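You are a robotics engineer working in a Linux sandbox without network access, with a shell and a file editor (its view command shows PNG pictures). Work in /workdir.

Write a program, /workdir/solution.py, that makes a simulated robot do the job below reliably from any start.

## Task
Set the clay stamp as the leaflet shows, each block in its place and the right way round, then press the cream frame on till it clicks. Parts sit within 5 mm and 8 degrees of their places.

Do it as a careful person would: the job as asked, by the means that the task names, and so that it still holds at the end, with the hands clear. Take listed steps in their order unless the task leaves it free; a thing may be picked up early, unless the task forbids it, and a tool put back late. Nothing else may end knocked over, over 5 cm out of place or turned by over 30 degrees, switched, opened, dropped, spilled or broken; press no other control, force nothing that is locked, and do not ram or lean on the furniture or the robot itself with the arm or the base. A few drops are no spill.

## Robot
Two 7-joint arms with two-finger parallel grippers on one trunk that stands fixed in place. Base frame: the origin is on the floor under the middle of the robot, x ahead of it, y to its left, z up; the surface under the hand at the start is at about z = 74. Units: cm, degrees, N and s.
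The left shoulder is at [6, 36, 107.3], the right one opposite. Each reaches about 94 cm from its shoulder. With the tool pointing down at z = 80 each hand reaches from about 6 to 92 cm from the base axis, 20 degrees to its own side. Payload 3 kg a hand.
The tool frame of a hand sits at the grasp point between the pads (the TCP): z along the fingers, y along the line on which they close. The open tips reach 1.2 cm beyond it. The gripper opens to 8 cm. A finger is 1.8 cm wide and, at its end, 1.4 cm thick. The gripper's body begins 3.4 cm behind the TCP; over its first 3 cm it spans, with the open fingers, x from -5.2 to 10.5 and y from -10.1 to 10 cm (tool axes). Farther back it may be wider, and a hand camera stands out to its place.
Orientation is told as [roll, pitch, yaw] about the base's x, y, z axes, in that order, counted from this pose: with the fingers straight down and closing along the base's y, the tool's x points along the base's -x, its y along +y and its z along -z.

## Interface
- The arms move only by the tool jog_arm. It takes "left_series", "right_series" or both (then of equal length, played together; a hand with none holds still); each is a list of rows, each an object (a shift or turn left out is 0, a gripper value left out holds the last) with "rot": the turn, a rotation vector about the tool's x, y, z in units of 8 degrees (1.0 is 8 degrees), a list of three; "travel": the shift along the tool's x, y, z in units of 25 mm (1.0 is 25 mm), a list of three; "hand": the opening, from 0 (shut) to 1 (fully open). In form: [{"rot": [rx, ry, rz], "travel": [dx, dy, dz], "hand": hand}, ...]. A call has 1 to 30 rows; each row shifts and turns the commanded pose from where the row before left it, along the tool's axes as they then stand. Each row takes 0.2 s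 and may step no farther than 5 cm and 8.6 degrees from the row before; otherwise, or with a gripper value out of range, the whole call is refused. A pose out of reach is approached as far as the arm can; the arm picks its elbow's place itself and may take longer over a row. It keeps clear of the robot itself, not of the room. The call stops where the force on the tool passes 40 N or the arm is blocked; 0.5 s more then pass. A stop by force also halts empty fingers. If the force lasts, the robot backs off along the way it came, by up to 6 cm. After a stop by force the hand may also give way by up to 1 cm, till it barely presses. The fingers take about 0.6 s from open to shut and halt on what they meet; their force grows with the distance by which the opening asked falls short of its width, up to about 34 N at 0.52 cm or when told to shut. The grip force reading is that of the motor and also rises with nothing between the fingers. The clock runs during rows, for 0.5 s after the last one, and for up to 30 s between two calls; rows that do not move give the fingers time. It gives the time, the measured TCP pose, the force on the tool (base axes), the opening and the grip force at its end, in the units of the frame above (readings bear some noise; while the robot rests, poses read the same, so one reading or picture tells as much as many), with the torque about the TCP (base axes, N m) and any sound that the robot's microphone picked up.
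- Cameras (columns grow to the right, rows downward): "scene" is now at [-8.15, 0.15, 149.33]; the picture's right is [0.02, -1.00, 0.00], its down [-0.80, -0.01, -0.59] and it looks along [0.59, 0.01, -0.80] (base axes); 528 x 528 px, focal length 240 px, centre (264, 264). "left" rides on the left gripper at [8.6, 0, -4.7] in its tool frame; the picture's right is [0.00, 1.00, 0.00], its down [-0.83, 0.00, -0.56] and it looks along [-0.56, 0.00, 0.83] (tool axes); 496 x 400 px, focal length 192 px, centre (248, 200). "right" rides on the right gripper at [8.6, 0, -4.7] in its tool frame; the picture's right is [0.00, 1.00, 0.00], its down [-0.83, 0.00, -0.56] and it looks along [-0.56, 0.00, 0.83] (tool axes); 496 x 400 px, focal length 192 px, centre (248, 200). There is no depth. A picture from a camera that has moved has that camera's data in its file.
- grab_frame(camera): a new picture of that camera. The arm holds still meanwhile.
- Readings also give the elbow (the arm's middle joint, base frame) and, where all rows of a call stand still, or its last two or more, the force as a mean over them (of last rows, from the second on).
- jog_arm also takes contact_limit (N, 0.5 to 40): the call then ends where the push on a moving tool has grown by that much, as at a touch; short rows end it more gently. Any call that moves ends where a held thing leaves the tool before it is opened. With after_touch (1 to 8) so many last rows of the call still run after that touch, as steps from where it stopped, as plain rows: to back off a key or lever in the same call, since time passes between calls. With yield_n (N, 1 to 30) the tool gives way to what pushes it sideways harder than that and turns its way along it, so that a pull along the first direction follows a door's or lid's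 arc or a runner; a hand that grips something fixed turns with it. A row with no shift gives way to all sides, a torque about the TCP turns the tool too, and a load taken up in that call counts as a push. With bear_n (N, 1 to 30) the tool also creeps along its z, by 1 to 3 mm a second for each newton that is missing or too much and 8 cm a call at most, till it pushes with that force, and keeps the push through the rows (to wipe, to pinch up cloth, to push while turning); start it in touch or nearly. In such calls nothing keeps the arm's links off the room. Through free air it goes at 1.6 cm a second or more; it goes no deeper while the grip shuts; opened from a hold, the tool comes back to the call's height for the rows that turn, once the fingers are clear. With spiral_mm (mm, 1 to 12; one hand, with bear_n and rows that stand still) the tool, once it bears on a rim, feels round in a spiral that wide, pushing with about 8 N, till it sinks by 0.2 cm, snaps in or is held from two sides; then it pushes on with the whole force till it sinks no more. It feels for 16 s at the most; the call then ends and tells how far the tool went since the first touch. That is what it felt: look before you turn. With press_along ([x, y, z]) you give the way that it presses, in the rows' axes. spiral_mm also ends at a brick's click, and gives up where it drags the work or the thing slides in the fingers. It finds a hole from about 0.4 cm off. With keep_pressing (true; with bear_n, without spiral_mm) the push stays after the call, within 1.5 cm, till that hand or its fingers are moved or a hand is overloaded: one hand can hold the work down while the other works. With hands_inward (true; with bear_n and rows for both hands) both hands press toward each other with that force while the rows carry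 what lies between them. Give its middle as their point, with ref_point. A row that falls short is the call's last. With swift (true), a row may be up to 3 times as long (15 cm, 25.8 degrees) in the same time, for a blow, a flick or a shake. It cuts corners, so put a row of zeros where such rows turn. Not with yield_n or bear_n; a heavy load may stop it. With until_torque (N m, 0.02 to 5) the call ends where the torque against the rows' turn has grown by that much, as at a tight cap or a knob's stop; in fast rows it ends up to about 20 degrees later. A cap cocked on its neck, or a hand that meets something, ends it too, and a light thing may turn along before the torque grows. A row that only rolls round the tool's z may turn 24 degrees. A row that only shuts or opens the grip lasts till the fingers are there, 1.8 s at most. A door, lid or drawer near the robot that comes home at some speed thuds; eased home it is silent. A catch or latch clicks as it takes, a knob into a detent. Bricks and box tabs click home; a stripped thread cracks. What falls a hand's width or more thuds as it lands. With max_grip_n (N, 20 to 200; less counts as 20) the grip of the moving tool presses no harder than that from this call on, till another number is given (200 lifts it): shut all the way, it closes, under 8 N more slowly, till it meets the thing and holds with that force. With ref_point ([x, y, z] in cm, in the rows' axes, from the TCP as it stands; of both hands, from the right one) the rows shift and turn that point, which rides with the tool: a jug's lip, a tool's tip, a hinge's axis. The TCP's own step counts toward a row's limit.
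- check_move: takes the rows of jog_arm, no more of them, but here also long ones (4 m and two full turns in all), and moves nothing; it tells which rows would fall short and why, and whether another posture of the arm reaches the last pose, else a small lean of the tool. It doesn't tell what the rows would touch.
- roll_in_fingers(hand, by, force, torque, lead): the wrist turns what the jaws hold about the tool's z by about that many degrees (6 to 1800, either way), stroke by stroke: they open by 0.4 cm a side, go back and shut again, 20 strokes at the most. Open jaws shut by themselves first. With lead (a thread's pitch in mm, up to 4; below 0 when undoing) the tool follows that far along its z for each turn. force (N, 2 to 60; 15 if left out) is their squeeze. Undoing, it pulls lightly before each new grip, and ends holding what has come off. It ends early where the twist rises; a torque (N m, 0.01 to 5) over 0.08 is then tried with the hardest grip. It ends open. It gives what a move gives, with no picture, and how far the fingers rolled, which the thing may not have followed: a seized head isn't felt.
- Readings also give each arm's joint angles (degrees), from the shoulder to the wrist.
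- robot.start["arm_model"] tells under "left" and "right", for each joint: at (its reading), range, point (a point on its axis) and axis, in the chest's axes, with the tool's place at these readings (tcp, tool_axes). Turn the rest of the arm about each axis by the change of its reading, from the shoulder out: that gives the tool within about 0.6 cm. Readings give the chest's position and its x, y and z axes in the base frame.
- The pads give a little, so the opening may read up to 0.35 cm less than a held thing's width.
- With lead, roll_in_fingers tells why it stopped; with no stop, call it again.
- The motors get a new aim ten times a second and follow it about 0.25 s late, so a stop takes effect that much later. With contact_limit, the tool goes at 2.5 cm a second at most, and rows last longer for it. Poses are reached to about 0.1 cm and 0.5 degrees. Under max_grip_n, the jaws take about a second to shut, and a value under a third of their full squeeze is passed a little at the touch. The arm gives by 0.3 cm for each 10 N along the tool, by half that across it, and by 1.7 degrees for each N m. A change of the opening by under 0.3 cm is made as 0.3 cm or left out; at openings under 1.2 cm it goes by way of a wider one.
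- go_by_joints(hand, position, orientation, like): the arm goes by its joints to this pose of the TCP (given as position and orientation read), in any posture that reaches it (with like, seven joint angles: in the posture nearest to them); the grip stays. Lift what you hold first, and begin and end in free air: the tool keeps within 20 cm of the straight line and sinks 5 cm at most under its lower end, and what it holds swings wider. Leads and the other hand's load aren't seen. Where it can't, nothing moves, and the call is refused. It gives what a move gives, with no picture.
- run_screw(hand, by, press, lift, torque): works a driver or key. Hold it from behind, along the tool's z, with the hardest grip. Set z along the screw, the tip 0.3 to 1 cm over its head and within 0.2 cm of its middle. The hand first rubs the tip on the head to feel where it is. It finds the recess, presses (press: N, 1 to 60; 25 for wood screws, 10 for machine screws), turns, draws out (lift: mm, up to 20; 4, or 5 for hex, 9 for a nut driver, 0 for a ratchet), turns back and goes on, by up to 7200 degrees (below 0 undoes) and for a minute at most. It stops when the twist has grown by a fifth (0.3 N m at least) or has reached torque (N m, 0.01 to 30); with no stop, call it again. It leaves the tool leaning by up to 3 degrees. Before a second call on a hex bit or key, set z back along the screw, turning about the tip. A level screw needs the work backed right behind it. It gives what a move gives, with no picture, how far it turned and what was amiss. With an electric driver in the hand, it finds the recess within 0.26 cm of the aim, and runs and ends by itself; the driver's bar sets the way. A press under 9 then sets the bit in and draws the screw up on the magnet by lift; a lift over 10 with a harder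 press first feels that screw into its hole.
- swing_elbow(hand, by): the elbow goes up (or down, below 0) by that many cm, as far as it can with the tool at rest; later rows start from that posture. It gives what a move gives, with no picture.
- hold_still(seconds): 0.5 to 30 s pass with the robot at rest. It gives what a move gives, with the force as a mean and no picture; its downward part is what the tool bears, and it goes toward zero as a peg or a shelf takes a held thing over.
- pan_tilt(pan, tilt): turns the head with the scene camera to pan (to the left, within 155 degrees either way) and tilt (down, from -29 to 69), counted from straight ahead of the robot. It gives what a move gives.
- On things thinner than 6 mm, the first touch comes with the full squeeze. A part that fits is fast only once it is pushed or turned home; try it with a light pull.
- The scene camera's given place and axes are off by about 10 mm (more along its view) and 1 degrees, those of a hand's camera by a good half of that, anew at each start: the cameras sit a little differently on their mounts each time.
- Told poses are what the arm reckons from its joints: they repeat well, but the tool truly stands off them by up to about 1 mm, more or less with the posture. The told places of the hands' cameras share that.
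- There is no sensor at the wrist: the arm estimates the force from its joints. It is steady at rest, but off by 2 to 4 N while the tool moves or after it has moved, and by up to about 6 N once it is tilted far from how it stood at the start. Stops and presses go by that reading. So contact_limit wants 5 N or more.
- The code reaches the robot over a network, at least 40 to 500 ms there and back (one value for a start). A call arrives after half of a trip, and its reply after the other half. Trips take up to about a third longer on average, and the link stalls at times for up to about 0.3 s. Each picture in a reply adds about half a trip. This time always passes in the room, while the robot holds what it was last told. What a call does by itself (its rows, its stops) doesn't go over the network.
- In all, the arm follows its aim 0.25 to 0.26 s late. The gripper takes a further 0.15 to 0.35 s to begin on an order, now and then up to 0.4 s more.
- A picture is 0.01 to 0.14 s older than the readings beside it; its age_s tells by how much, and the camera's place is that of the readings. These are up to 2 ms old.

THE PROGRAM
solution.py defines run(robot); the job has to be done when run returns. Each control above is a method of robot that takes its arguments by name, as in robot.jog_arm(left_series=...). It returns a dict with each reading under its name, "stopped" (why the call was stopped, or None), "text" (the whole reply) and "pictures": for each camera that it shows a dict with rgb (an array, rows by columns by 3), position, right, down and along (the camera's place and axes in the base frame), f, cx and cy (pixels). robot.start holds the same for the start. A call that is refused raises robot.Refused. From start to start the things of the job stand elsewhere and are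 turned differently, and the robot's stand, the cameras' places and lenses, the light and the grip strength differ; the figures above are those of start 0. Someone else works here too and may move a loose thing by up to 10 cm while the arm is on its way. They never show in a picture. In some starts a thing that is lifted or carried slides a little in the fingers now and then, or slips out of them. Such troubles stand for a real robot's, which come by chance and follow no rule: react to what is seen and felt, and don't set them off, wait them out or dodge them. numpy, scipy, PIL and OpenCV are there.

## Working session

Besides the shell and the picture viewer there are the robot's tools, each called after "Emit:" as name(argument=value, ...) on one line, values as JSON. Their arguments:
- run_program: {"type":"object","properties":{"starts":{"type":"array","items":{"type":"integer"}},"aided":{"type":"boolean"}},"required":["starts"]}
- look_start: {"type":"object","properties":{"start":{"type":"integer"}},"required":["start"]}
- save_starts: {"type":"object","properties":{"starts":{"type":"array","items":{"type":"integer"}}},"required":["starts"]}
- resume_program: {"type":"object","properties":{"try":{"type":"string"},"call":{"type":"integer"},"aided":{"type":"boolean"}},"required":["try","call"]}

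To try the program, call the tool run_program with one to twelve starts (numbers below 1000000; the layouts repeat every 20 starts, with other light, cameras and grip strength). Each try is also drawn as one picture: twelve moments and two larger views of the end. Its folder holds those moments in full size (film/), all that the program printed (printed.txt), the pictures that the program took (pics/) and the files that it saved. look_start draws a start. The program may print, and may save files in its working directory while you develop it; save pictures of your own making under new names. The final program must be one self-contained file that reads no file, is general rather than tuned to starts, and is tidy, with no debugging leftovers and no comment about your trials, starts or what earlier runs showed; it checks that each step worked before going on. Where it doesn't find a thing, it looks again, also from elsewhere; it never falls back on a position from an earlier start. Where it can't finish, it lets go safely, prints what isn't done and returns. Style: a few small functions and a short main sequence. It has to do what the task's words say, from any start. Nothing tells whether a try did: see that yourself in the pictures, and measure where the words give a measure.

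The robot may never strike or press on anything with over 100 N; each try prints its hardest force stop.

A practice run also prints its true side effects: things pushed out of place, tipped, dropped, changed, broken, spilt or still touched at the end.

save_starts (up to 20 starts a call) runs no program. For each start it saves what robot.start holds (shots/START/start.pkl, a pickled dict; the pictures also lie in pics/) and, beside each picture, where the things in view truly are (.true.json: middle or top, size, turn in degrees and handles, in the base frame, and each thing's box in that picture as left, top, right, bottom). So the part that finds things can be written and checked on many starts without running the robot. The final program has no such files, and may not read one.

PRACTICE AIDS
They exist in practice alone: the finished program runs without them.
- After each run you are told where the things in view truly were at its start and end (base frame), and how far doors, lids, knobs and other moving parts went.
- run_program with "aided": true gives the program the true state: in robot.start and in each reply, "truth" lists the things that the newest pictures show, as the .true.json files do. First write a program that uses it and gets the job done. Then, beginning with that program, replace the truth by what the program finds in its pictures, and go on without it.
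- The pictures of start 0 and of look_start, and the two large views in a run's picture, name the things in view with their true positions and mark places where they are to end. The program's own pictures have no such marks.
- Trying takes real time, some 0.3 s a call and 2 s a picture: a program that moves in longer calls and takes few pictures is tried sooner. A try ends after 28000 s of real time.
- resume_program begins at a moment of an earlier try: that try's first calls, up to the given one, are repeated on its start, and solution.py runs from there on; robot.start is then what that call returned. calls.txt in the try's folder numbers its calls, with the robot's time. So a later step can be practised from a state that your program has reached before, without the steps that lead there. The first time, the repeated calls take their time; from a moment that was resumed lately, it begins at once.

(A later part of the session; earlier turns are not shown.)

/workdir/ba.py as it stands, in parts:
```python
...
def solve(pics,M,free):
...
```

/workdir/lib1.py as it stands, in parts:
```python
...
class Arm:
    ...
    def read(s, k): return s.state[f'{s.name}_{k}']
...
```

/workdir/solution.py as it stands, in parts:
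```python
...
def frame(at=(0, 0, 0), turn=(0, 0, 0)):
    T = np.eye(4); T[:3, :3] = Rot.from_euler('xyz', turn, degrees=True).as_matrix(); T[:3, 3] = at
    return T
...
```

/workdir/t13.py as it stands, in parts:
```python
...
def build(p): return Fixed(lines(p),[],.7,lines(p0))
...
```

```bash
cd /workdir
cat > see.py <<'E'
"""Sets the clay stamp's blocks into the steel bed as the leaflet shows and presses the frame on."""
import itertools

import cv2
import numpy as np
from numpy.linalg import inv, norm
from scipy.optimize import minimize, nnls
from scipy.spatial.transform import Rotation

TABLE = 74.0


# ---------------------------------------------------------------- poses (4 x 4; cm and degrees)

def pose(at=(0, 0, 0), turn=(0, 0, 0)):
    T = np.eye(4)
    T[:3, :3], T[:3, 3] = Rotation.from_euler("xyz", turn, degrees=True).as_matrix(), at
    return T


def shift(x=0, y=0, z=0, roll=0, pitch=0, yaw=0):
    return pose((x, y, z), (roll, pitch, yaw))


def parts(T):
    """x, y, z, roll, pitch and yaw of a pose."""
    return np.append(T[:3, 3], Rotation.from_matrix(T[:3, :3]).as_euler("xyz", degrees=True))


def apply(T, points):
    return np.asarray(points, float) @ T[:3, :3].T + T[:3, 3]


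def grid(*axes):
    return np.array(list(itertools.product(*axes)), float)


# ---------------------------------------------------------------- shapes of the parts

def rectangle(hx, hy, z, cut):
    return ([[(cut - hx, y, z), (hx - cut, y, z)] for y in (-hy, hy)]
            + [[(x, cut - hy, z), (x, hy - cut, z)] for x in (-hx, hx)])


def arc(rx, ry, x=0, y=0, start=0, end=360, n=17):
    a = np.radians(np.linspace(start, end, n))
    return np.column_stack([x + rx * np.cos(a), y + ry * np.sin(a)])


def box(hx, hy, low, high, x=0, y=0):
    return grid((x - hx, x + hx), (y - hy, y + hy), (low, high))


def walls(hx, hy, ix, iy, low, high):
    return ([box(hx, (hy - iy) / 2, low, high, y=s * (hy + iy) / 2) for s in (-1, 1)]
            + [box((hx - ix) / 2, hy, low, high, x=s * (hx + ix) / 2) for s in (-1, 1)])


class Shape:
    """Points along a thing's edges, and the boxes that make up its body."""

    def __init__(self, lines, gap, boxes=()):
        points, tangents = [], []
        for a, b in np.array(lines, float):
            n = max(1, round(norm(b - a) / gap))
            points += [a + (b - a) * (i + 0.5) / n for i in range(n)]
            tangents += [(b - a) / norm(b - a)] * n
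        self.points, self.tangents, self.boxes = np.array(points), np.array(tangents), list(boxes)


PAD = np.array([[(.93, 4, .9), (.93, 4.8, .9)], [(.93, 4.89, .8), (.93, 4.89, -.4)],
                [(.8, 4.89, -.51), (-.8, 4.89, -.51)], [(-.93, 4.8, -.51), (-.93, 4.1, -.51)],
                [(-.93, 4.91, -.74), (-.93, 5.57, -2.02)], [(.93, 5.38, .8), (.93, 5.38, -.4)]])
FINGERS = Shape([*PAD, *PAD * (1, -1, 1)], 0.1)
FINGER_BODY = [box(1, .75, -.6, 1.15, y=.7), np.vstack([box(1, .35, -.6, -.5, y=1.1), box(1, .55, -2.2, -2, y=2.1)]),
               box(1.1, .9, -4, -2, y=1.85)]
CAMERA = pose((8.56, 0, -4.7), (-34.22, 0, 90))
HOLES = [np.pad(arc(.47, .47, x, n=11)[i:i + 2], ((0, 0), (0, 1)), constant_values=1.2)
         for x in (-10.45, 10.45) for i in range(10)]
BED = Shape(rectangle(11.6, 2.97, 2, .6) + rectangle(9.06, 1.54, 1.97, .1) + rectangle(9.08, 1.555, 1.2, .1), 0.4,
            walls(11.5, 2.9, 9.1, 1.58, 0, 1.94))
FRAME = Shape(rectangle(11.6, 2.5, 1.17, .6) + rectangle(9.15, 1.28, 1.2, .1) + rectangle(9.15, 1.28, 0, .1) + HOLES,
              0.4, walls(11.5, 2.4, 9.18, 1.31, .03, 1.15))
SHEET = np.array([(-21, 12.4, 26.5), (-21, 0, 0), (21, 0, 0), (21, 12.4, 26.5)])
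LEAFLET = Shape(list(zip(SHEET, SHEET[1:])), 1)

# The signs as seen from above (mirrored), and each block's hue in degrees and depth of colour.
STROKES = {
    "I": [[(0, -.8), (0, .8)]],
    "T": [[(0, -.8), (0, .8)], [(-.5, .8), (.5, .8)]],
    "V": [[(-.5, .8), (0, -.8), (.5, .8)]],
    "A": [[(-.5, -.8), (0, .8), (.5, -.8)], [(-.33, -.3), (.33, -.3)]],
    "E": [[(-.5, .8), (.5, .8), (.5, -.8), (-.5, -.8)], [(.5, 0), (-.3, 0)]],
    "R": [[(.5, -.8), (.5, .8), *arc(.42, .4, 0, .4, 90, 270, 7), (.5, 0)], [(.05, 0), (-.5, -.8)]],
    "C": [arc(.55, .8, -.05, 0, -135, 135)],
    "O": [arc(.5, .8)],
    "star": [arc(1, 1) * np.resize((.76, .38), 17)[:, None]],
}
HUES = {"E": (83, 1.15), "R": (62, .8), "C": (34, .72), "O": (-5, .39),
        "V": (-58, .43), "I": (-110, .6), "T": (-150, .58), "A": (162, .44)}
FOOT = np.vstack([box(.76, 1.37, 0, 0), box(.885, 1.5, .13, .7)])
BODY = np.vstack([box(.885, 1.2, .7, 2.7), box(.76, 1.08, 2.85, 2.85)])
TOP = box(.82, 1.14, 2.8, 2.8)


# ---------------------------------------------------------------- pictures

class View:
    """A hand camera's picture, where it was taken from, and the pixels that show the table."""

    def __init__(self, picture, mount, opening):
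        told = np.eye(4)
        told[:3, :3] = Rotation.from_matrix(np.array([picture[k] for k in ("right", "down", "along")]).T).as_matrix()
        told[:3, 3] = picture["position"]
        self.tool = told @ inv(CAMERA)
        self.camera = self.tool @ mount
        self.focal, self.centre = picture["f"], np.array([picture["cx"], picture["cy"]]) - 0.5
        self.rgb = cv2.GaussianBlur(np.asarray(picture["rgb"], np.float32), (0, 0), 0.6)
        self.tone = np.log(self.rgb + 25)
        self.free = np.ones(self.rgb.shape[:2], np.uint8)
        if opening is not None:
            for piece, side in itertools.product(FINGER_BODY, (-1, 1)):
                self.cover(self.tool, (piece + (0, opening / 2, 0)) * (1, side, 1))
            self.cover(self.tool, box(3.3, 10, -4, -3.4))

    def pixels(self, points):
        q = apply(inv(self.camera), points)
        return self.centre + self.focal * q[..., :2] / np.maximum(q[..., 2:], 0.1)

    def ground(self, uv, z):
        """Where the rays of these pixels meet the height z."""
        ray = np.insert((np.asarray(uv) - self.centre) / self.focal, 2, 1, axis=-1) @ self.camera[:3, :3].T
        return self.camera[:3, 3] + ray * (z - self.camera[2, 3]) / np.minimum(ray[..., 2:], -1e-3)

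    def cover(self, place, corners):
        hull = cv2.convexHull(self.pixels(apply(place, corners)).astype(np.int32))
        cv2.fillConvexPoly(self.free, hull, 0)
        cv2.polylines(self.free, [hull], True, 0, 4)

    def sees(self, points, solids=()):
        uv = self.pixels(points)
        seen = ((uv > 3) & (uv < 2 * self.centre - 3)).all(1) & (sample(self.free, uv)[:, 0] > 0)
        for place, boxes in solids:
            start = apply(inv(place), points)
            ray = apply(inv(place), self.camera[:3, 3]) - start + 1e-9
            for corners in boxes:
                a, b = (corners.min(0) - start) / ray, (corners.max(0) - start) / ray
                near, far = np.minimum(a, b).max(1), np.maximum(a, b).min(1)
                seen &= (near > far) | (far < 0) | (near > 1)
        return seen


def sample(image, uv):
    spots = uv.reshape(-1, uv.shape[-2], 2).astype(np.float32)
    return cv2.remap(image, spots, None, cv2.INTER_LINEAR).reshape(*uv.shape[:-1], -1)


# ---------------------------------------------------------------- finding things by their edges

def search(shape, places, views, blur, count=1, apart=3):
    """The places (x, y, z, roll, pitch, yaw) at which most of the shape's edges lie along edges of the pictures."""
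    pick = np.linspace(0, len(shape.points) - 1, 48).astype(int)
    scores = np.zeros(len(places))
    for view in views:
        slope = cv2.Sobel(view.tone, -1, 1, 0) + 1j * cv2.Sobel(view.tone, -1, 0, 1)
        field = view.free * (slope ** 2).sum(2) / ((abs(slope) ** 2).sum(2) + 0.3 ** 2)
        field = cv2.GaussianBlur(np.dstack([field.real, field.imag]).astype(np.float32), (0, 0), blur)
        for i in range(0, len(places), 5000):
            some = places[i:i + 5000]
            turn = Rotation.from_euler("xyz", some[:, 3:], degrees=True).as_matrix().transpose(0, 2, 1)
            points = shape.points[pick] @ turn + some[:, None, :3]
            uv = view.pixels(points)
            along = (view.pixels(points + 0.05 * shape.tangents[pick] @ turn) - uv) @ (1, 1j) + 1e-9
            scores[i:i + 5000] -= (sample(field, uv) @ (1, 1j) * along.conj() / along).real.sum(1)
    best = []
    for _ in range(count):
        best.append(places[np.argmax(scores)])
        scores[norm((places - best[-1]) * (1, 1, 1, 0, 0, .15), axis=1) < apart] = -np.inf
    return best


def find_edges(view, shape, place, radius, solids):
    """For each visible point of the shape, the picture's edge nearby: its pixel, normal and strength."""
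    points = apply(place, shape.points)
    seen = np.flatnonzero(view.sees(points, [(place, shape.boxes), *solids]))
    if not len(seen):
        return seen, np.zeros((0, 2)), np.zeros((0, 2)), np.zeros(0)
    uv = view.pixels(points[seen])
    along = view.pixels(apply(place, (shape.points + 0.01 * shape.tangents)[seen])) - uv
    along /= norm(along, axis=1, keepdims=True) + 1e-9
    normal = along[:, ::-1] * (1, -1)
    offsets = np.arange(-radius - 1, radius + 1.1, 0.5)
    line = uv[:, None] + offsets[:, None] * normal[:, None]
    profile = sum(sample(view.tone, line + t * along[:, None]) for t in (-1, 0, 1)) / 3
    slope = norm(profile[:, 2:] - profile[:, :-2], axis=2)
    before, middle, after = slope[:, :-2], slope[:, 1:-1], slope[:, 2:]
    offsets = offsets[2:-2] + 0.25 * np.clip((after - before) / (2 * middle - before - after + 1e-9), -1, 1)
    strength = (middle >= np.maximum(before, after)) * middle ** 2 / (middle ** 2 + 0.06 ** 2)
    best = np.arange(len(seen)), np.argmax(strength * np.exp(-(offsets / radius) ** 2), axis=1)
    return seen, uv + offsets[best][:, None] * normal, normal, strength[best]


def fit(shape, place, views, slack, radii=(6, 4, 3, 2, 2), solids=()):
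    """Pulls the shape onto the pictures' edges. Gives its pose and the share of its edges that match."""
    slack, x = np.array(slack, float), np.zeros(6)
    free = np.flatnonzero(slack)

    def misses(x):
        points = apply(place @ shift(*x), shape.points)
        return np.concatenate([((view.pixels(points[i]) - at) * normal).sum(1)
                               for view, (i, at, normal, _) in zip(views, found)])

    for radius in radii:
        found = [find_edges(view, shape, place @ shift(*x), radius, solids) for view in views]
        strength, miss = np.concatenate([f[3] for f in found]), misses(x)
        slopes = np.array([misses(x + 1e-3 * np.eye(6)[k]) - miss for k in free]).T / 1e-3
        step = np.zeros(len(free))
        for _ in range(8):
            weighted = slopes.T * strength / (1 + ((miss + slopes @ step) / (radius / 4)) ** 2) ** 2
            step = np.linalg.solve(weighted @ slopes + np.diag(slack[free] ** -2),
                                   -weighted @ miss - x[free] / slack[free] ** 2)
        x[free] += step
    return place @ shift(*x), np.sum(strength * np.exp(-misses(x) ** 2)) / max(len(miss), 40)


def calibrate(pictures):
    """Where a camera really sits on its hand, from where the open fingers appear in its pictures."""
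    view = View(dict(pictures[0], rgb=np.mean([p["rgb"] for p in pictures], axis=0)), CAMERA, None)
    view.camera = CAMERA
    offsets = grid(np.arange(-1.4, 1.41, .1), np.arange(-1.4, 1.41, .1), np.arange(-3, 3.01, .15)) @ CAMERA[:3, :3].T
    start = search(FINGERS, np.pad(offsets, ((0, 0), (0, 3))), [view], 1.2)[0]
    fingers, share = fit(FINGERS, shift(*start), [view], (1, 1, 1, .8, .8, .8), (4, 3, 2, 2))
    return inv(fingers) @ CAMERA, share


def find_leaflet(views):
    places = grid(np.arange(68, 104, .8), np.arange(-30, 22, 1.2), [TABLE], [0], [0], np.arange(-114, -65, 3))
    tries = [fit(LEAFLET, shift(*p), views, (1, 1, 0, 0, 0, 2), (8, 6, 4, 3, 2))
             for p in search(LEAFLET, places, views, 2, count=12, apart=1.5)]
    return max(tries, key=lambda t: t[1])


def find_long_parts(views):
    """The bed and the frame: for each its pose and the share of its edges that match."""
    places = grid(np.arange(30, 92, 1), np.arange(-32, 32, 1), [TABLE], [0], [0], np.arange(0, 180, 6))
    beds, frames = [], []
    for x, y, _, _, _, yaw in search(BED, places, views, 3, count=8):
        near = [x + np.arange(-2, 2.1, .25), y + np.arange(-2, 2.1, .25)], yaw + np.arange(-6, 6.1, 1.5)
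        start = search(BED, grid(*near[0], [TABLE], [0], [0], near[1]), views, 1)[0]
        beds.append(fit(BED, shift(*start), views, (1, 1, 0, 0, 0, 2), (3, 2, 2)))
        for z, roll in ((1.2, 0), (.7, 15), (.7, -15), (0, 0)):
            start = search(FRAME, grid(*near[0], [TABLE + z], [roll], [0], near[1]), views, 1)[0]
            frames.append(fit(FRAME, shift(*start), views, (1, 1, .5, 6, 2, 2), (3, 2, 2)))
    return beds, frames
E
cat > data2.py <<'E'
import pickle,glob,sys,time
from see import *
np.set_printoptions(suppress=True,linewidth=200,precision=2)
def survey(s): return pickle.load(open(glob.glob(f'/workdir/runs/00[56]_start{s}/explore.pkl')[0],'rb'))
def truth(d):
    th={}
    for r in d.values():
        for t in r['truth']: th[(t['name'],tuple(t['centre']))]=t
    return list(th.values())
def wrapto(a,m): return (a+m/2)%m-m/2
def sviews(d):
    vs=[];ms={}
    for side in('left','right'):
        pics=[d[f'{side}_s{k}']['pictures'][side] for k in 'BCA']
        ms[side]=calibrate(pics); vs+=[View(p,ms[side][0],8) for p in pics]
    return vs,ms
def draw(v,items=(),k=2,crop=None,solids=(),mask=False):
    im=(255*(np.clip(v.rgb[...,::-1],0,255)/255)**.8)
    if mask: im[v.free==0]=im[v.free==0]*(1,.6,1)
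    im=cv2.resize(im.astype(np.uint8),None,fx=k,fy=k,interpolation=cv2.INTER_CUBIC)
    for shape,place in items:
        if isinstance(shape,Shape): P=apply(place,shape.points); P=P[v.sees(P,[(place,shape.boxes),*solids])]
        else: P=apply(place,shape)
        for u,w in (v.pixels(P)+.5)*k-.5: cv2.circle(im,(int(round(u*8)),int(round(w*8))),6,(0,255,0),-1,cv2.LINE_AA,3)
    if crop is not None:
        c,(w,h)=crop; u,t=((v.pixels(np.array(c,float))+.5)*k); im=cv2.getRectSubPix(im,(w,h),(float(u),float(t)))
    return np.ascontiguousarray(im[::-1,::-1])
def sheet(ims,n,f='tmp/a.png'):
    ims=list(ims); ims+=[ims[0]*0]*(-len(ims)%n)
    cv2.imwrite('/workdir/'+f,np.vstack([np.hstack(ims[i:i+n]) for i in range(0,len(ims),n)]))
E
cat > u1.py <<'E'
from data2 import *
cal=pickle.load(open('cal2.pkl','rb'))
for s in map(int,sys.argv[1:]):
    d=survey(s); t0=time.time(); vs,ms=sviews(d); th=truth(d); t1=time.time()
    g=lambda n:[t for t in th if n in t['name']][0]
    for side in ms:
        if (s,side) in cal: print(s,side,parts(ms[side][0]@inv(CAMERA@cal[s,side][1])),round(ms[side][1],2),end=' ')
    L,sh=find_leaflet(vs); t=g('stamp leaf'); t2=time.time()
    print('\n  leaf',parts(inv(shift(*t['centre'][:2],74,yaw=t['yaw'])@shift(y=-9.65))@L)[[0,1,5]],round(sh,2),'t %.1f %.1f'%(t1-t0,t2-t1))
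    for v in vs: v.cover(L,SHEET)
    beds,frames=find_long_parts(vs)
    for n,c in(('bed',beds),('keeper',frames)):
        t=g(n); o=[]
        for P,sh in sorted(c,key=lambda c:-c[1])[:5]:
            p=parts(P); o.append('%.2f@%.1f/%.0f'%(sh,norm(p[:2]-t['centre'][:2]),wrapto(p[5]-t['yaw'],180)))
        p=parts(max(c,key=lambda c:c[1])[0]); print('  ',n,*o,p[2:5],t['centre'][2],t['tilt'],'t %.1f'%(time.time()-t2))
sheet([draw(v,k=1,mask=True) for v in vs],3)
E
python u1.py 0 2 18
```

```text
0 left [ 0.01 -0.03  0.01 -0.22  0.07 -0.56] 0.9 0 right [-0.01 -0.    0.02  0.03  0.18 -0.06] 0.93 
  leaf [ 0.04  0.59 -0.32] 0.53 t 0.5 1.4
   bed 0.65@0.1/-0 0.51@27.9/61 0.43@29.1/60 0.40@27.2/71 0.39@27.2/71 [74.  0.  0.] 75.6 0 t 10.9
   keeper 0.62@0.3/1 0.61@0.1/-0 0.59@0.7/1 0.54@2.1/-0 0.51@0.7/-0 [75.25  1.43 -0.42] 75.8 0 t 10.9
2 left [ 0.01  0.   -0.01 -0.01 -0.22 -0.04] 0.83 2 right [ 0.01 -0.01  0.01 -0.14  0.05 -0.19] 0.93 
  leaf [-0.11  0.33 -0.09] 0.63 t 0.5 1.4
   bed 0.46@31.2/37 0.44@30.9/37 0.42@32.3/37 0.38@33.1/37 0.34@31.0/48 [74.  0.  0.] 75.6 0 t 10.5
   keeper 0.77@0.3/-0 0.77@0.3/-0 0.77@0.4/-0 0.74@0.4/-0 0.69@1.4/-0 [74.92 12.   -2.54] 75.7 13 t 10.5
18 left [ 0.01 -0.01  0.   -0.11  0.51 -0.25] 0.9 18 right [-0.43  0.02  0.63  0.31  0.11  0.5 ] 0.85 
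  leaf [-0.17 -0.11 -0.64] 0.52 t 0.4 1.3
   bed 0.44@0.2/-2 0.42@22.4/-76 0.37@21.3/-83 0.36@21.3/-67 0.36@21.7/-73 [74.  0.  0.] 75.6 0 t 10.9
   keeper 0.48@0.5/-0 0.47@0.1/0 0.45@0.9/1 0.43@2.0/-1 0.42@1.2/-0 [75.04 -0.43  0.21] 75.8 0 t 10.9
```

```bash
cd /workdir && cat > u2.py <<'E'
from data2 import *
ims=[]
for s in map(int,sys.argv[1:]):
    d=survey(s); vs,ms=sviews(d); th=truth(d)
    g=lambda n:[t for t in th if n in t['name']][0]
    t=g('bed'); B=shift(*t['centre'][:2],74,yaw=t['yaw']); t=g('keeper'); F=shift(*t['centre'][:2],75.2,yaw=t['yaw'])
    print([round(fit(BED,B,[v],(.2,.2,0,0,0,.5),(2,2))[1],2) for v in vs],[round(fit(FRAME,F,[v],(.2,.2,0,0,0,.5),(2,2))[1],2) for v in vs])
    ims+=[draw(v,[],k=1,mask=True) for v in vs]
sheet(ims,3)
E
python u2.py 2 18
```

```text
[np.float64(0.72), np.float64(0.69), np.float64(0.17), np.float64(0.59), np.float64(0.2), np.float64(0.0)] [np.float64(0.63), np.float64(0.47), np.float64(0.32), np.float64(0.46), np.float64(0.45), np.float64(0.34)]
[np.float64(0.62), np.float64(0.3), np.float64(0.59), np.float64(0.59), np.float64(0.57), np.float64(0.53)] [np.float64(0.22), np.float64(0.26), np.float64(0.77), np.float64(0.73), np.float64(0.57), np.float64(0.69)]
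```

View /workdir/tmp/a.png

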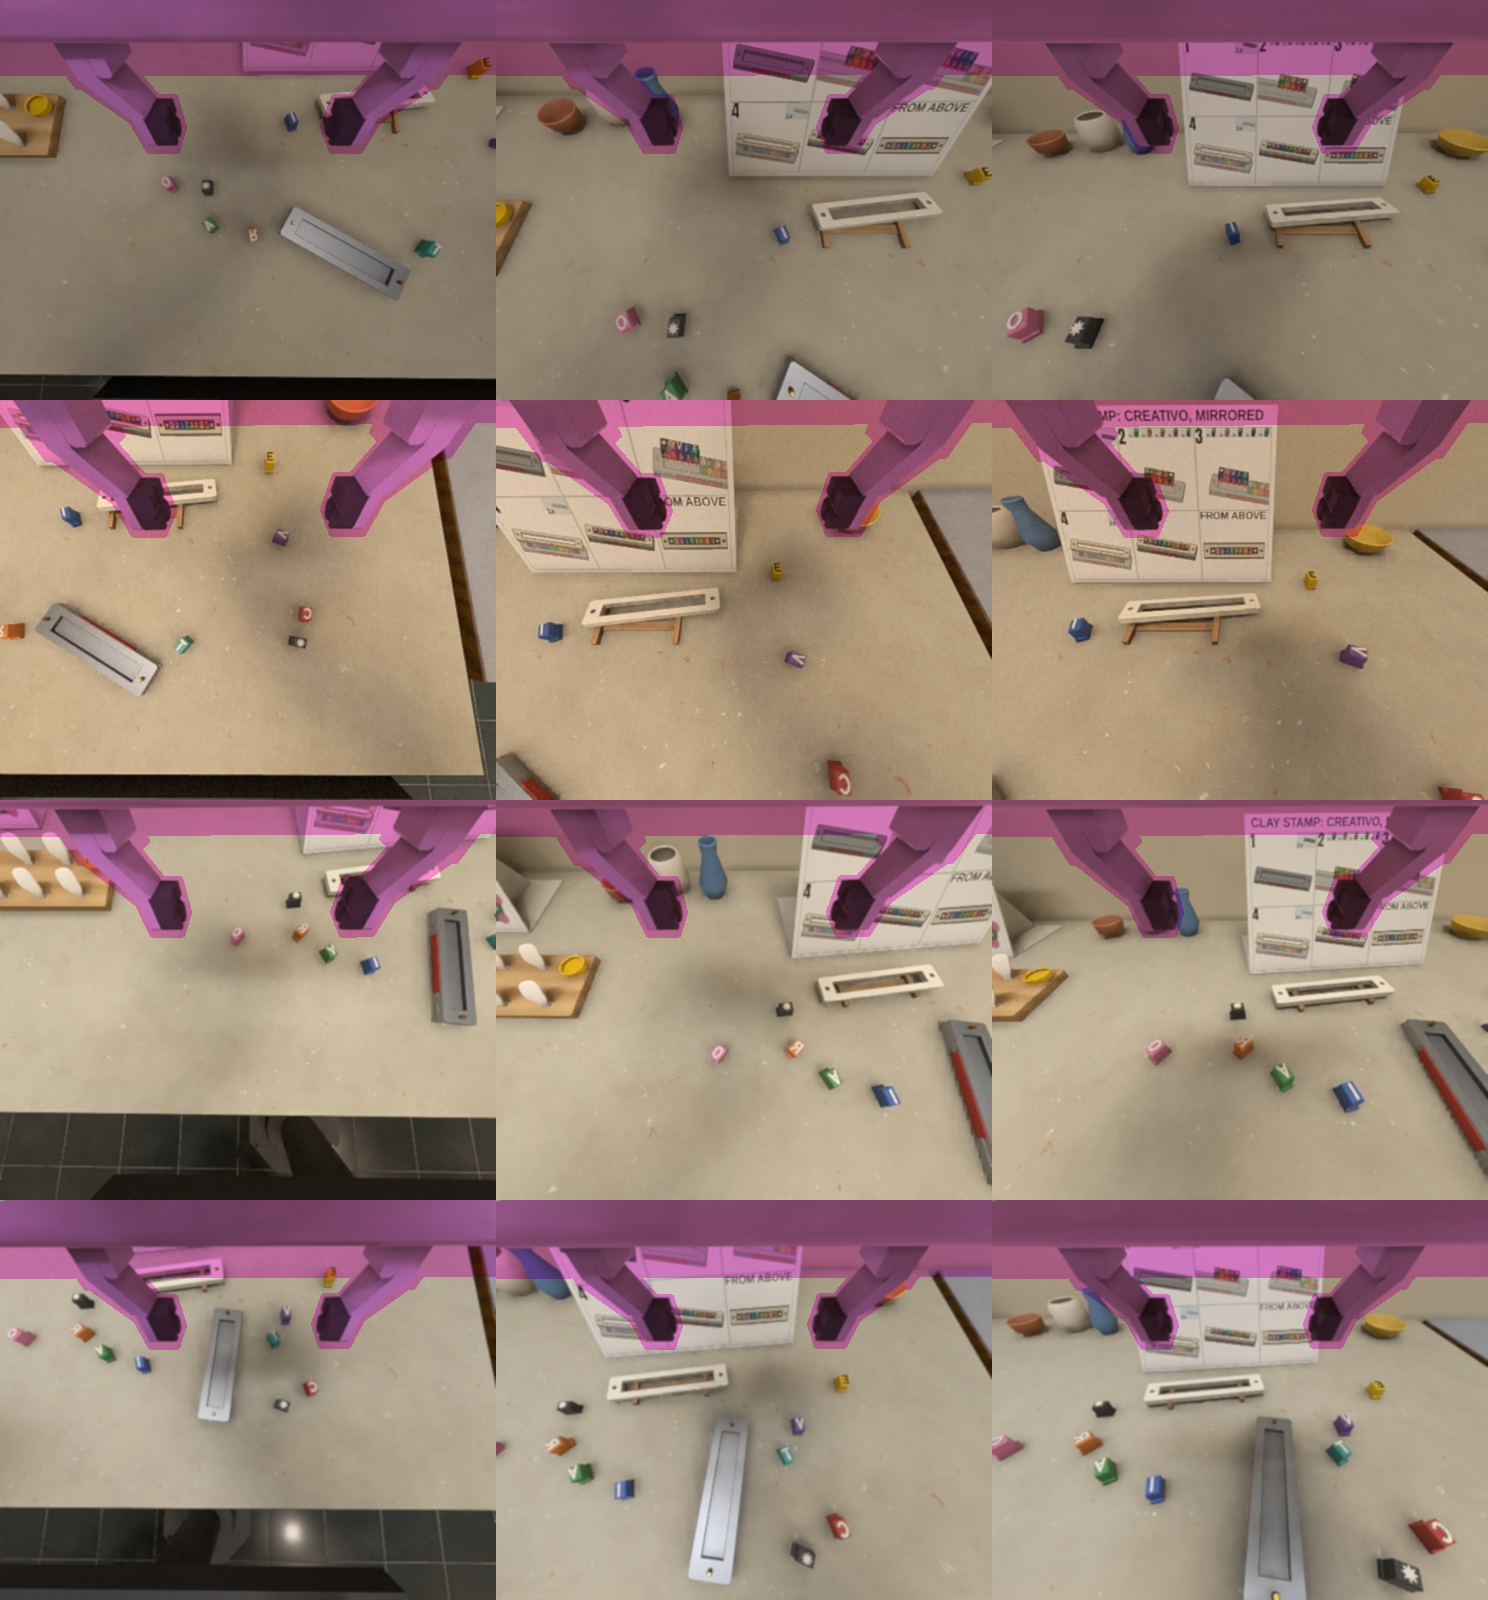

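```bash
cd /workdir && python - <<'E'
s=open('see.py').read()
s=s.replace("self.cover(self.tool, box(3.3, 10, -4, -3.4))","self.cover(self.tool, box(2.2, 10, -4, -3.4))")
s=s.replace("""    def pixels(self, points):""","""    def colours(self):
        \"\"\"Each pixel's lightness and its colour as a complex number, both counted from the table's.\"\"\"
        spots = grid(range(28, 90, 2), range(-45, 45, 2), [TABLE])
        spots = spots[self.sees(spots)]
        table = np.median(sample(self.rgb, self.pixels(spots)) if len(spots) else self.rgb.reshape(-1, 3), axis=0)
        tone = np.log((self.rgb + 12) / (table + 12))
        return tone.mean(2), tone @ np.array([.707 + .408j, -.707 + .408j, -.816j])

    def pixels(self, points):""")
open('see.py','w').write(s)
E
cat > u3.py <<'E'
from data2 import *
out=[]
ring=np.array([(x,y,0) for x in np.arange(-9,9.1,1) for y in(-2,2)])
for s in range(20):
    d=survey(s); vs,ms=sviews(d); th=truth(d)
    pickle.dump(ms,open(f'tmp/ms{s}.pkl','wb'))
    g=lambda n:[t for t in th if n in t['name']][0]
    t=g('bed'); B=shift(*t['centre'][:2],76,yaw=t['yaw']); t=g('keeper'); F=shift(*t['centre'][:2],76.4,yaw=t['yaw'])
    o=[]
    for P,r in((B,ring*(1,1.12,1)),(F,ring*(1,.95,1))):
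        q=[]
        for v in vs:
            p=apply(P,r); ok=v.sees(p)
            if ok.mean()>.7:
                m,c=v.colours(); q.append(np.median(sample(np.dstack([m,c.real,c.imag]).astype(np.float32),v.pixels(p[ok])),0))
        q=np.array(q); o+=[len(q),q.min(0),q.max(0)]
    print(s,*o,[round(float(m[1]),2) for m in ms.values()])
E
python u3.py
```

```text
0 3 [-0.36 -0.07 -0.19] [ 0.49 -0.04 -0.16] 5 [ 0.32 -0.02 -0.07] [ 0.37 -0.01 -0.05] [0.9, 0.93]
1 6 [-0.35 -0.05 -0.16] [ 0.16 -0.02 -0.1 ] 5 [ 0.26 -0.04 -0.06] [ 0.35 -0.01 -0.04] [0.88, 0.9]
2 2 [ 0.07 -0.07 -0.19] [ 0.15 -0.06 -0.18] 4 [ 0.23 -0.01 -0.05] [ 0.33 -0.   -0.04] [0.83, 0.93]
3 5 [-0.33 -0.06 -0.19] [ 0.26 -0.02 -0.1 ] 5 [ 0.32 -0.03 -0.07] [ 0.39 -0.   -0.04] [0.93, 0.87]
4 2 [-0.25 -0.05 -0.18] [ 0.21 -0.05 -0.16] 6 [ 0.08 -0.02 -0.06] [ 0.37 -0.   -0.03] [0.83, 0.92]
5 6 [-0.34 -0.06 -0.18] [ 0.35 -0.03 -0.11] 4 [ 0.35 -0.02 -0.06] [ 0.39 -0.01 -0.04] [0.94, 0.93]
6 4 [-0.26 -0.07 -0.2 ] [ 0.42 -0.04 -0.15] 5 [ 0.02 -0.02 -0.05] [ 0.35 -0.01 -0.03] [0.88, 0.92]
7 5 [-0.34 -0.06 -0.18] [ 0.31 -0.03 -0.14] 5 [ 0.24 -0.02 -0.06] [ 0.45 -0.01 -0.05] [0.92, 0.9]
8 6 [-0.3  -0.07 -0.21] [ 0.4  -0.04 -0.13] 5 [ 0.29 -0.03 -0.07] [ 0.4  -0.01 -0.06] [0.85, 0.92]
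9 6 [-0.31 -0.07 -0.18] [ 0.24 -0.03 -0.13] 4 [ 0.31 -0.06 -0.08] [ 0.46 -0.01 -0.05] [0.82, 0.93]
10 4 [-0.39 -0.04 -0.14] [-0.15 -0.02 -0.1 ] 5 [ 0.29 -0.02 -0.07] [ 0.4  -0.01 -0.06] [0.85, 0.86]
11 2 [-0.36 -0.08 -0.21] [ 0.4  -0.06 -0.17] 5 [-0.15 -0.02 -0.06] [0.33 0.02 0.01] [0.83, 0.91]
12 6 [-0.34 -0.07 -0.18] [ 0.22 -0.02 -0.1 ] 5 [ 0.29 -0.02 -0.07] [ 0.39 -0.01 -0.06] [0.85, 0.93]
13 6 [-0.1  -0.06 -0.18] [ 0.17 -0.05 -0.14] 4 [ 0.22 -0.08 -0.12] [ 0.36 -0.01 -0.03] [0.8, 0.92]
14 5 [-0.17 -0.06 -0.2 ] [ 0.29 -0.04 -0.14] 4 [ 0.27 -0.01 -0.05] [ 0.38 -0.01 -0.04] [0.78, 0.82]
15 2 [-0.01 -0.06 -0.19] [ 0.03 -0.06 -0.17] 4 [ 0.29 -0.01 -0.05] [ 0.35 -0.01 -0.05] [0.88, 0.88]
16 6 [-0.26 -0.07 -0.21] [ 0.27 -0.03 -0.14] 4 [ 0.32 -0.02 -0.07] [ 0.38 -0.01 -0.04] [0.89, 0.93]
17 3 [-0.09 -0.06 -0.19] [ 0.2  -0.05 -0.15] 4 [ 0.15 -0.08 -0.17] [ 0.44 -0.01 -0.04] [0.92, 0.85]
18 4 [-0.45 -0.05 -0.16] [ 0.19 -0.02 -0.1 ] 4 [ 0.16 -0.02 -0.05] [ 0.31  0.   -0.03] [0.9, 0.85]
19 2 [-0.11 -0.06 -0.2 ] [ 0.17 -0.06 -0.16] 4 [ 0.31 -0.02 -0.05] [ 0.4  -0.01 -0.04] [0.92, 0.91]
```

```bash
cd /workdir && python - <<'E'
s=open('see.py').read()
a=s.index('def search('); b=s.index('def find_edges')
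s=s[:a]+'''def search(shape, view, spots, turns, blur, count=1):
    """The poses, out of all spots with all turns, at which most of the shape's edges lie along the picture's."""
    slope = cv2.Sobel(view.tone, -1, 1, 0) + 1j * cv2.Sobel(view.tone, -1, 0, 1)
    field = view.free * (slope ** 2).sum(2) / ((abs(slope) ** 2).sum(2) + 0.3 ** 2)
    field = cv2.GaussianBlur(np.dstack([field.real, field.imag]).astype(np.float32), (0, 0), blur)
    pick, scores = np.linspace(0, len(shape.points) - 1, 48).astype(int), []
    for turn in turns:
        back = (inv(view.camera) @ pose(turn=turn))[:3, :3].T
        q = apply(inv(view.camera), spots).astype(np.float32)[:, None] + (shape.points[pick] @ back).astype(np.float32)
        flat, t = (q[..., 0] + 1j * q[..., 1]) / np.maximum(q[..., 2], 0.1), shape.tangents[pick] @ back
        along = (t[:, 0] + 1j * t[:, 1]).astype(np.complex64) - flat * t[:, 2].astype(np.float32) + 1e-6
        edges = sample(field, view.centre + view.focal * np.dstack([flat.real, flat.imag]))
        scores.append(-((edges[..., 0] + 1j * edges[..., 1]) * along.conj() / along).real.sum(1))
    best, score, turn = [], np.max(scores, axis=0), np.argmax(scores, axis=0)
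    for _ in range(count):
        i = np.argmax(score)
        best.append(pose(spots[i], turns[turn[i]]))
        score[norm(spots - spots[i], axis=1) < 4] = -np.inf
    return best


'''+s[b:]
a=s.index('    start = search(FINGERS')
s=s[:a]+'''    start, = search(FINGERS, view, offsets, [(0, 0, 0)], 1.2)
    fingers, share = fit(FINGERS, start, [view], (1, 1, 1, .8, .8, .8), (4, 3, 2, 2))
    return inv(fingers) @ CAMERA, share


def home_in(shape, near, view, reach=2, levels=((0, 0),), slack=(1, 1, 0, 0, 0, 2)):
    """Fits a shape that lies roughly at a pose, at one of these levels (height and roll)."""
    x, y, _, _, _, yaw = parts(near)
    steps, tries = np.linspace(-reach, reach, 17), []
    for z, roll in levels:
        turns = grid([roll], [0], yaw + np.linspace(-3, 3, 9) * reach)
        start, = search(shape, view, grid(x + steps, y + steps, [TABLE + z]), turns, 1)
        tries.append(fit(shape, start, [view], slack, (3, 2, 2)))
    return max(tries, key=lambda t: t[1])


def find_leaflet(views):
    spots, turns = grid(np.arange(68, 104, .8), np.arange(-30, 22, 1.2), [TABLE]), grid([0], [0], range(-114, -65, 3))
    return max((fit(LEAFLET, home_in(LEAFLET, near, view)[0], views, (1, 1, 0, 0, 0, 2), (4, 3, 3))
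                for view in views for near in search(LEAFLET, view, spots, turns, 2, 2)), key=lambda t: t[1])


def steel(view, place):
    """How much bluer than the table a long part's rails are: about 1 for the bed and 0 for the frame."""
    rails = view.pixels(apply(place, grid(range(-9, 10), (-2, 2), [1.6])))
    return np.clip(-np.median(sample(view.colours()[1].imag.astype(np.float32), rails)) / 0.08 - 0.7, 0, 1)


def find_long_parts(views):
    """The bed and the frame: for each its pose and the share of its edges that match."""
    spots, turns = grid(np.arange(30, 92, 1), np.arange(-32, 32, 1), [TABLE]), grid([0], [0], range(0, 180, 6))
    beds, frames = [], []
    for view in views:
        for near in search(BED, view, spots, turns, 2.5, 3):
            for shape, found, *how in ((BED, beds), (FRAME, frames, 2, ((1.2, 0), (.7, 15), (.7, -15), (0, 0)), (1, 1, .3, 5, 2, 2))):
                P, share = home_in(shape, near, view, *how)
                found.append((P, share, steel(view, P), view.sees(apply(P, shape.points)).mean()))
    return beds, frames
'''
open('see.py','w').write(s)
E
cat > u1.py <<'E'
from data2 import *
for s in map(int,sys.argv[1:]):
    d=survey(s); t0=time.time(); vs,ms=sviews(d); th=truth(d); t1=time.time()
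    g=lambda n:[t for t in th if n in t['name']][0]
    L,sh=find_leaflet(vs); t=g('stamp leaf'); t2=time.time()
    print(s,'leaf',parts(inv(shift(*t['centre'][:2],74,yaw=t['yaw'])@shift(y=-9.65))@L)[[0,1,5]],round(sh,2),'t %.1f %.1f'%(t1-t0,t2-t1))
    for v in vs: v.cover(L,SHEET)
    beds,frames=find_long_parts(vs)
    for n,c,sg in(('bed',beds,1),('keeper',frames,-1)):
        t=g(n); key=lambda c:c[1]*c[3]+sg*.2*c[2]
        err=lambda c:norm(c[0][:2,3]-t['centre'][:2])+abs(wrapto(parts(c[0])[5]-t['yaw'],180))/5
        f=lambda c:'%.2f(%.2f,%.1f,%.1f)@%.1f'%(key(c),*c[1:],err(c))
        good=max([k for k in c if err(k)<1.5],key=key,default=None); bad=max([k for k in c if err(k)>=1.5],key=key)
        print('  ',n,'good',good and f(good),'bad',f(bad),good and parts(good[0])[2:5],t['tilt'],'t %.1f'%(time.time()-t2))
E
(python u1.py 0 1 2 3 4 5 6 7 8 9 > tmp/o1 & python u1.py 10 11 12 13 14 15 16 17 18 19 > tmp/o2; wait); cat tmp/o1 tmp/o2
```

```text
Traceback (most recent call last):
  File "/workdir/u1.py", line 3, in <module>
    d=survey(s); t0=time.time(); vs,ms=sviews(d); th=truth(d); t1=time.time()
                                       ~~~~~~^^^
  File "/workdir/data2.py", line 15, in sviews
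    ms[side]=calibrate(pics); vs+=[View(p,ms[side][0],8) for p in pics]
             ~~~~~~~~~^^^^^^
  File "/workdir/see.py", line 238, in calibrate
    start, = search(FINGERS, view, offsets, [(0, 0, 0)], 1.2)
             ~~~~~~^^^^^^^^^^^^^^^^^^^^^^^^^^^^^^^^^^^^^^^^^^
  File "/workdir/see.py", line 179, in search
    edges = sample(field, view.centre + view.focal * np.dstack([flat.real, flat.imag]))
  File "/workdir/see.py", line 163, in sample
    return cv2.remap(image, spots, None, cv2.INTER_LINEAR).reshape(*uv.shape[:-1], -1)
           ~~~~~~~~~^^^^^^^^^^^^^^^^^^^^^^^^^^^^^^^^^^^^^^
cv2.error: OpenCV(4.12.0) /io/opencv/modules/imgproc/src/imgwarp.cpp:1713: error: (-215:Assertion failed) dst.cols < SHRT_MAX && dst.rows < SHRT_MAX && src.cols < SHRT_MAX && src.rows < SHRT_MAX in function 'remap'

Traceback (most recent call last):
  File "/workdir/u1.py", line 3, in <module>
    d=survey(s); t0=time.time(); vs,ms=sviews(d); th=truth(d); t1=time.time()
                                       ~~~~~~^^^
  File "/workdir/data2.py", line 15, in sviews
    ms[side]=calibrate(pics); vs+=[View(p,ms[side][0],8) for p in pics]
             ~~~~~~~~~^^^^^^
  File "/workdir/see.py", line 238, in calibrate
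    start, = search(FINGERS, view, offsets, [(0, 0, 0)], 1.2)
             ~~~~~~^^^^^^^^^^^^^^^^^^^^^^^^^^^^^^^^^^^^^^^^^^
  File "/workdir/see.py", line 179, in search
    edges = sample(field, view.centre + view.focal * np.dstack([flat.real, flat.imag]))
  File "/workdir/see.py", line 163, in sample
    return cv2.remap(image, spots, None, cv2.INTER_LINEAR).reshape(*uv.shape[:-1], -1)
           ~~~~~~~~~^^^^^^^^^^^^^^^^^^^^^^^^^^^^^^^^^^^^^^
cv2.error: OpenCV(4.12.0) /io/opencv/modules/imgproc/src/imgwarp.cpp:1713: error: (-215:Assertion failed) dst.cols < SHRT_MAX && dst.rows < SHRT_MAX && src.cols < SHRT_MAX && src.rows < SHRT_MAX in function 'remap'
```

```bash
cd /workdir && sed -i 's/grid(np.arange(-1.4, 1.41, .1), np.arange(-1.4, 1.41, .1), np.arange(-3, 3.01, .15))/grid(np.linspace(-1.4, 1.4, 27), np.linspace(-1.4, 1.4, 27), np.linspace(-3, 3, 41))/' see.py && export OMP_NUM_THREADS=1 OPENBLAS_NUM_THREADS=1 && (python u1.py 0 1 2 3 4 5 6 7 8 9 > tmp/o1 & python u1.py 10 11 12 13 14 15 16 17 18 19 > tmp/o2; wait); cat tmp/o1 tmp/o2
```

```text
0 leaf [ 0.03  0.39 -0.03] 0.53 t 0.3 0.9
   bed good 0.97(0.77,1.0,1.0)@0.1 bad 0.74(0.54,1.0,1.0)@2.7 [74.  0.  0.] 0 t 3.9
   keeper good 0.83(0.83,0.0,1.0)@0.2 bad 0.80(0.80,0.0,1.0)@1.7 [75.03 -1.03 -0.11] 0 t 3.9
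1 leaf [ 0.06  0.68 -0.34] 0.77 t 0.2 0.8
   bed good 1.04(0.84,1.0,1.0)@0.2 bad 0.75(0.64,1.0,0.9)@3.4 [74.  0.  0.] 0 t 3.7
   keeper good 0.88(0.88,0.0,1.0)@0.2 bad 0.84(0.84,0.0,1.0)@2.0 [75.14 -0.91 -0.28] 0 t 3.7
2 leaf [-0.09  0.39 -0.13] 0.63 t 0.2 0.7
   bed good 0.94(0.74,1.0,1.0)@0.4 bad 0.80(0.60,1.0,1.0)@2.4 [74.  0.  0.] 0 t 3.4
   keeper good 0.85(0.85,0.0,1.0)@0.9 bad 0.75(0.75,0.0,1.0)@1.9 [74.55 11.07 -0.76] 13 t 3.4
3 leaf [ 0.12  0.56 -0.19] 0.7 t 0.2 0.8
   bed good 0.91(0.71,1.0,1.0)@0.5 bad 0.76(0.59,1.0,1.0)@2.9 [74.  0.  0.] 0 t 3.6
   keeper good 0.79(0.79,0.0,1.0)@0.3 bad 0.73(0.73,0.0,1.0)@2.4 [75.16 -0.97  0.01] 0 t 3.6
4 leaf [-0.03  0.99  0.25] 0.53 t 0.2 0.8
   bed good 0.98(0.78,1.0,1.0)@0.4 bad 0.60(0.62,0.0,1.0)@39.4 [74.  0.  0.] 0 t 3.7
   keeper good 0.88(0.88,0.0,1.0)@0.3 bad 0.79(0.79,0.0,1.0)@1.7 [75.08 -0.43  0.02] 0 t 3.7
5 leaf [0.08 0.49 0.57] 0.61 t 0.2 0.9
   bed good 1.03(0.84,1.0,1.0)@0.4 bad 0.89(0.71,1.0,1.0)@1.8 [74.  0.  0.] 0 t 4.0
   keeper good 0.93(0.93,0.0,1.0)@0.4 bad 0.82(0.82,0.0,1.0)@1.9 [75.14 -0.96  0.25] 0 t 4.0
6 leaf [-0.11  0.4  -0.22] 0.64 t 0.3 0.8
   bed good 1.03(0.83,1.0,1.0)@0.4 bad 0.80(0.61,1.0,1.0)@3.1 [74.  0.  0.] 0 t 3.8
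   keeper good 0.89(0.89,0.0,1.0)@0.3 bad 0.84(0.84,0.0,1.0)@2.7 [75.18 -1.07  0.18] 0 t 3.8
7 leaf [-0.03  0.81  0.37] 0.69 t 0.2 0.8
   bed good 1.04(0.84,1.0,1.0)@0.2 bad 0.77(0.67,1.0,0.8)@2.5 [74.  0.  0.] 0 t 3.6
   keeper good 0.90(0.90,0.0,1.0)@0.5 bad 0.80(0.80,0.0,1.0)@2.0 [75.2  -1.39  0.47] 0 t 3.6
8 leaf [0.16 0.49 0.27] 0.71 t 0.2 0.8
   bed good 0.99(0.80,1.0,1.0)@0.2 bad 0.63(0.63,0.0,1.0)@39.0 [74.  0.  0.] 0 t 3.8
   keeper good 0.88(0.88,0.0,1.0)@0.2 bad 0.80(0.80,0.0,1.0)@2.6 [75.17 -0.55  0.16] 0 t 3.8
9 leaf [-0.22  0.7  -0.08] 0.65 t 0.2 0.8
   bed good 1.09(0.89,1.0,1.0)@0.2 bad 0.76(0.67,1.0,0.8)@2.7 [74.  0.  0.] 0 t 3.8
   keeper good 0.89(0.89,0.0,1.0)@0.3 bad 0.80(0.80,0.0,1.0)@2.1 [75.15 -1.08  0.1 ] 0 t 3.8
10 leaf [-0.19  0.84  0.43] 0.63 t 0.3 0.8
   bed good 1.03(0.83,1.0,1.0)@0.1 bad 0.66(0.66,0.0,1.0)@14.1 [74.  0.  0.] 0 t 3.6
   keeper good 0.91(0.91,0.0,1.0)@0.2 bad 0.80(0.80,0.0,1.0)@3.0 [75.12 -0.97 -0.25] 0 t 3.6
11 leaf [0.13 0.49 0.37] 0.52 t 0.2 0.8
   bed good 1.04(0.84,1.0,1.0)@0.1 bad 0.49(0.48,0.0,1.0)@33.1 [74.  0.  0.] 0 t 3.6
   keeper good 0.80(0.80,0.0,1.0)@0.4 bad 0.65(0.65,0.0,1.0)@2.7 [74.63 17.64 -0.79] 18 t 3.6
12 leaf [ 0.03  0.54 -0.07] 0.71 t 0.2 0.8
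   bed good 0.85(0.77,1.0,0.8)@0.3 bad 0.80(0.64,1.0,1.0)@2.7 [74.  0.  0.] 0 t 3.7
   keeper good 0.82(0.82,0.0,1.0)@0.3 bad 0.72(0.72,0.0,1.0)@2.3 [75.09 -1.1   0.07] 0 t 3.7
13 leaf [-0.3   0.43 -0.58] 0.54 t 0.2 0.8
   bed good 1.01(0.81,1.0,1.0)@0.4 bad 0.78(0.58,1.0,1.0)@4.8 [74.  0.  0.] 0 t 3.8
   keeper good 0.82(0.91,0.4,1.0)@0.2 bad 0.70(0.70,0.0,1.0)@2.6 [75.13 -0.85 -0.45] 0 t 3.8
14 leaf [-0.24  1.14  0.12] 0.47 t 0.2 0.8
   bed good 0.97(0.77,1.0,1.0)@0.4 bad 0.78(0.58,1.0,1.0)@2.6 [74.  0.  0.] 0 t 3.9
   keeper good 0.88(0.88,0.0,1.0)@0.4 bad 0.77(0.77,0.0,1.0)@2.3 [75.16 -0.96  0.23] 0 t 3.9
15 leaf [ 0.06  0.19 -0.84] 0.65 t 0.2 0.9
   bed good 1.06(0.86,1.0,1.0)@0.4 bad 0.90(0.70,1.0,1.0)@2.5 [74.  0.  0.] 0 t 3.9
   keeper good 0.94(0.94,0.0,1.0)@0.3 bad 0.84(0.84,0.0,1.0)@1.6 [75.16 -0.86  0.32] 0 t 3.9
16 leaf [-0.04  0.42 -0.05] 0.52 t 0.2 0.8
   bed good 1.01(0.85,1.0,1.0)@0.2 bad 0.83(0.63,1.0,1.0)@2.5 [74.  0.  0.] 0 t 3.9
   keeper good 0.86(0.88,0.0,1.0)@0.0 bad 0.74(0.77,0.2,1.0)@2.8 [75.06 -1.11  0.  ] 0 t 3.9
17 leaf [-0.09  0.56 -0.3 ] 0.66 t 0.2 0.8
   bed good 1.02(0.82,1.0,1.0)@0.2 bad 0.85(0.74,0.6,1.0)@21.1 [74.  0.  0.] 0 t 3.8
   keeper good 0.87(0.90,0.2,1.0)@0.1 bad 0.71(0.75,0.2,1.0)@2.5 [74.9  -3.32 -1.67] 15 t 3.8
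18 leaf [-0.15 -0.11 -0.52] 0.5 t 0.2 0.9
   bed good 0.88(0.71,0.9,1.0)@0.7 bad 0.66(0.66,0.0,1.0)@36.9 [74.  0.  0.] 0 t 3.8
   keeper good 0.78(0.78,0.0,1.0)@0.5 bad 0.70(0.70,0.0,1.0)@2.8 [75.1  -0.77 -0.28] 0 t 3.8
19 leaf [-0.06  0.76 -0.38] 0.63 t 0.2 0.8
   bed good 1.04(0.84,1.0,1.0)@0.2 bad 0.89(0.69,1.0,1.0)@2.7 [74.  0.  0.] 0 t 3.7
   keeper good 0.92(0.92,0.0,1.0)@0.2 bad 0.82(0.82,0.0,1.0)@2.6 [75.14 -0.82  0.14] 0 t 3.7
```

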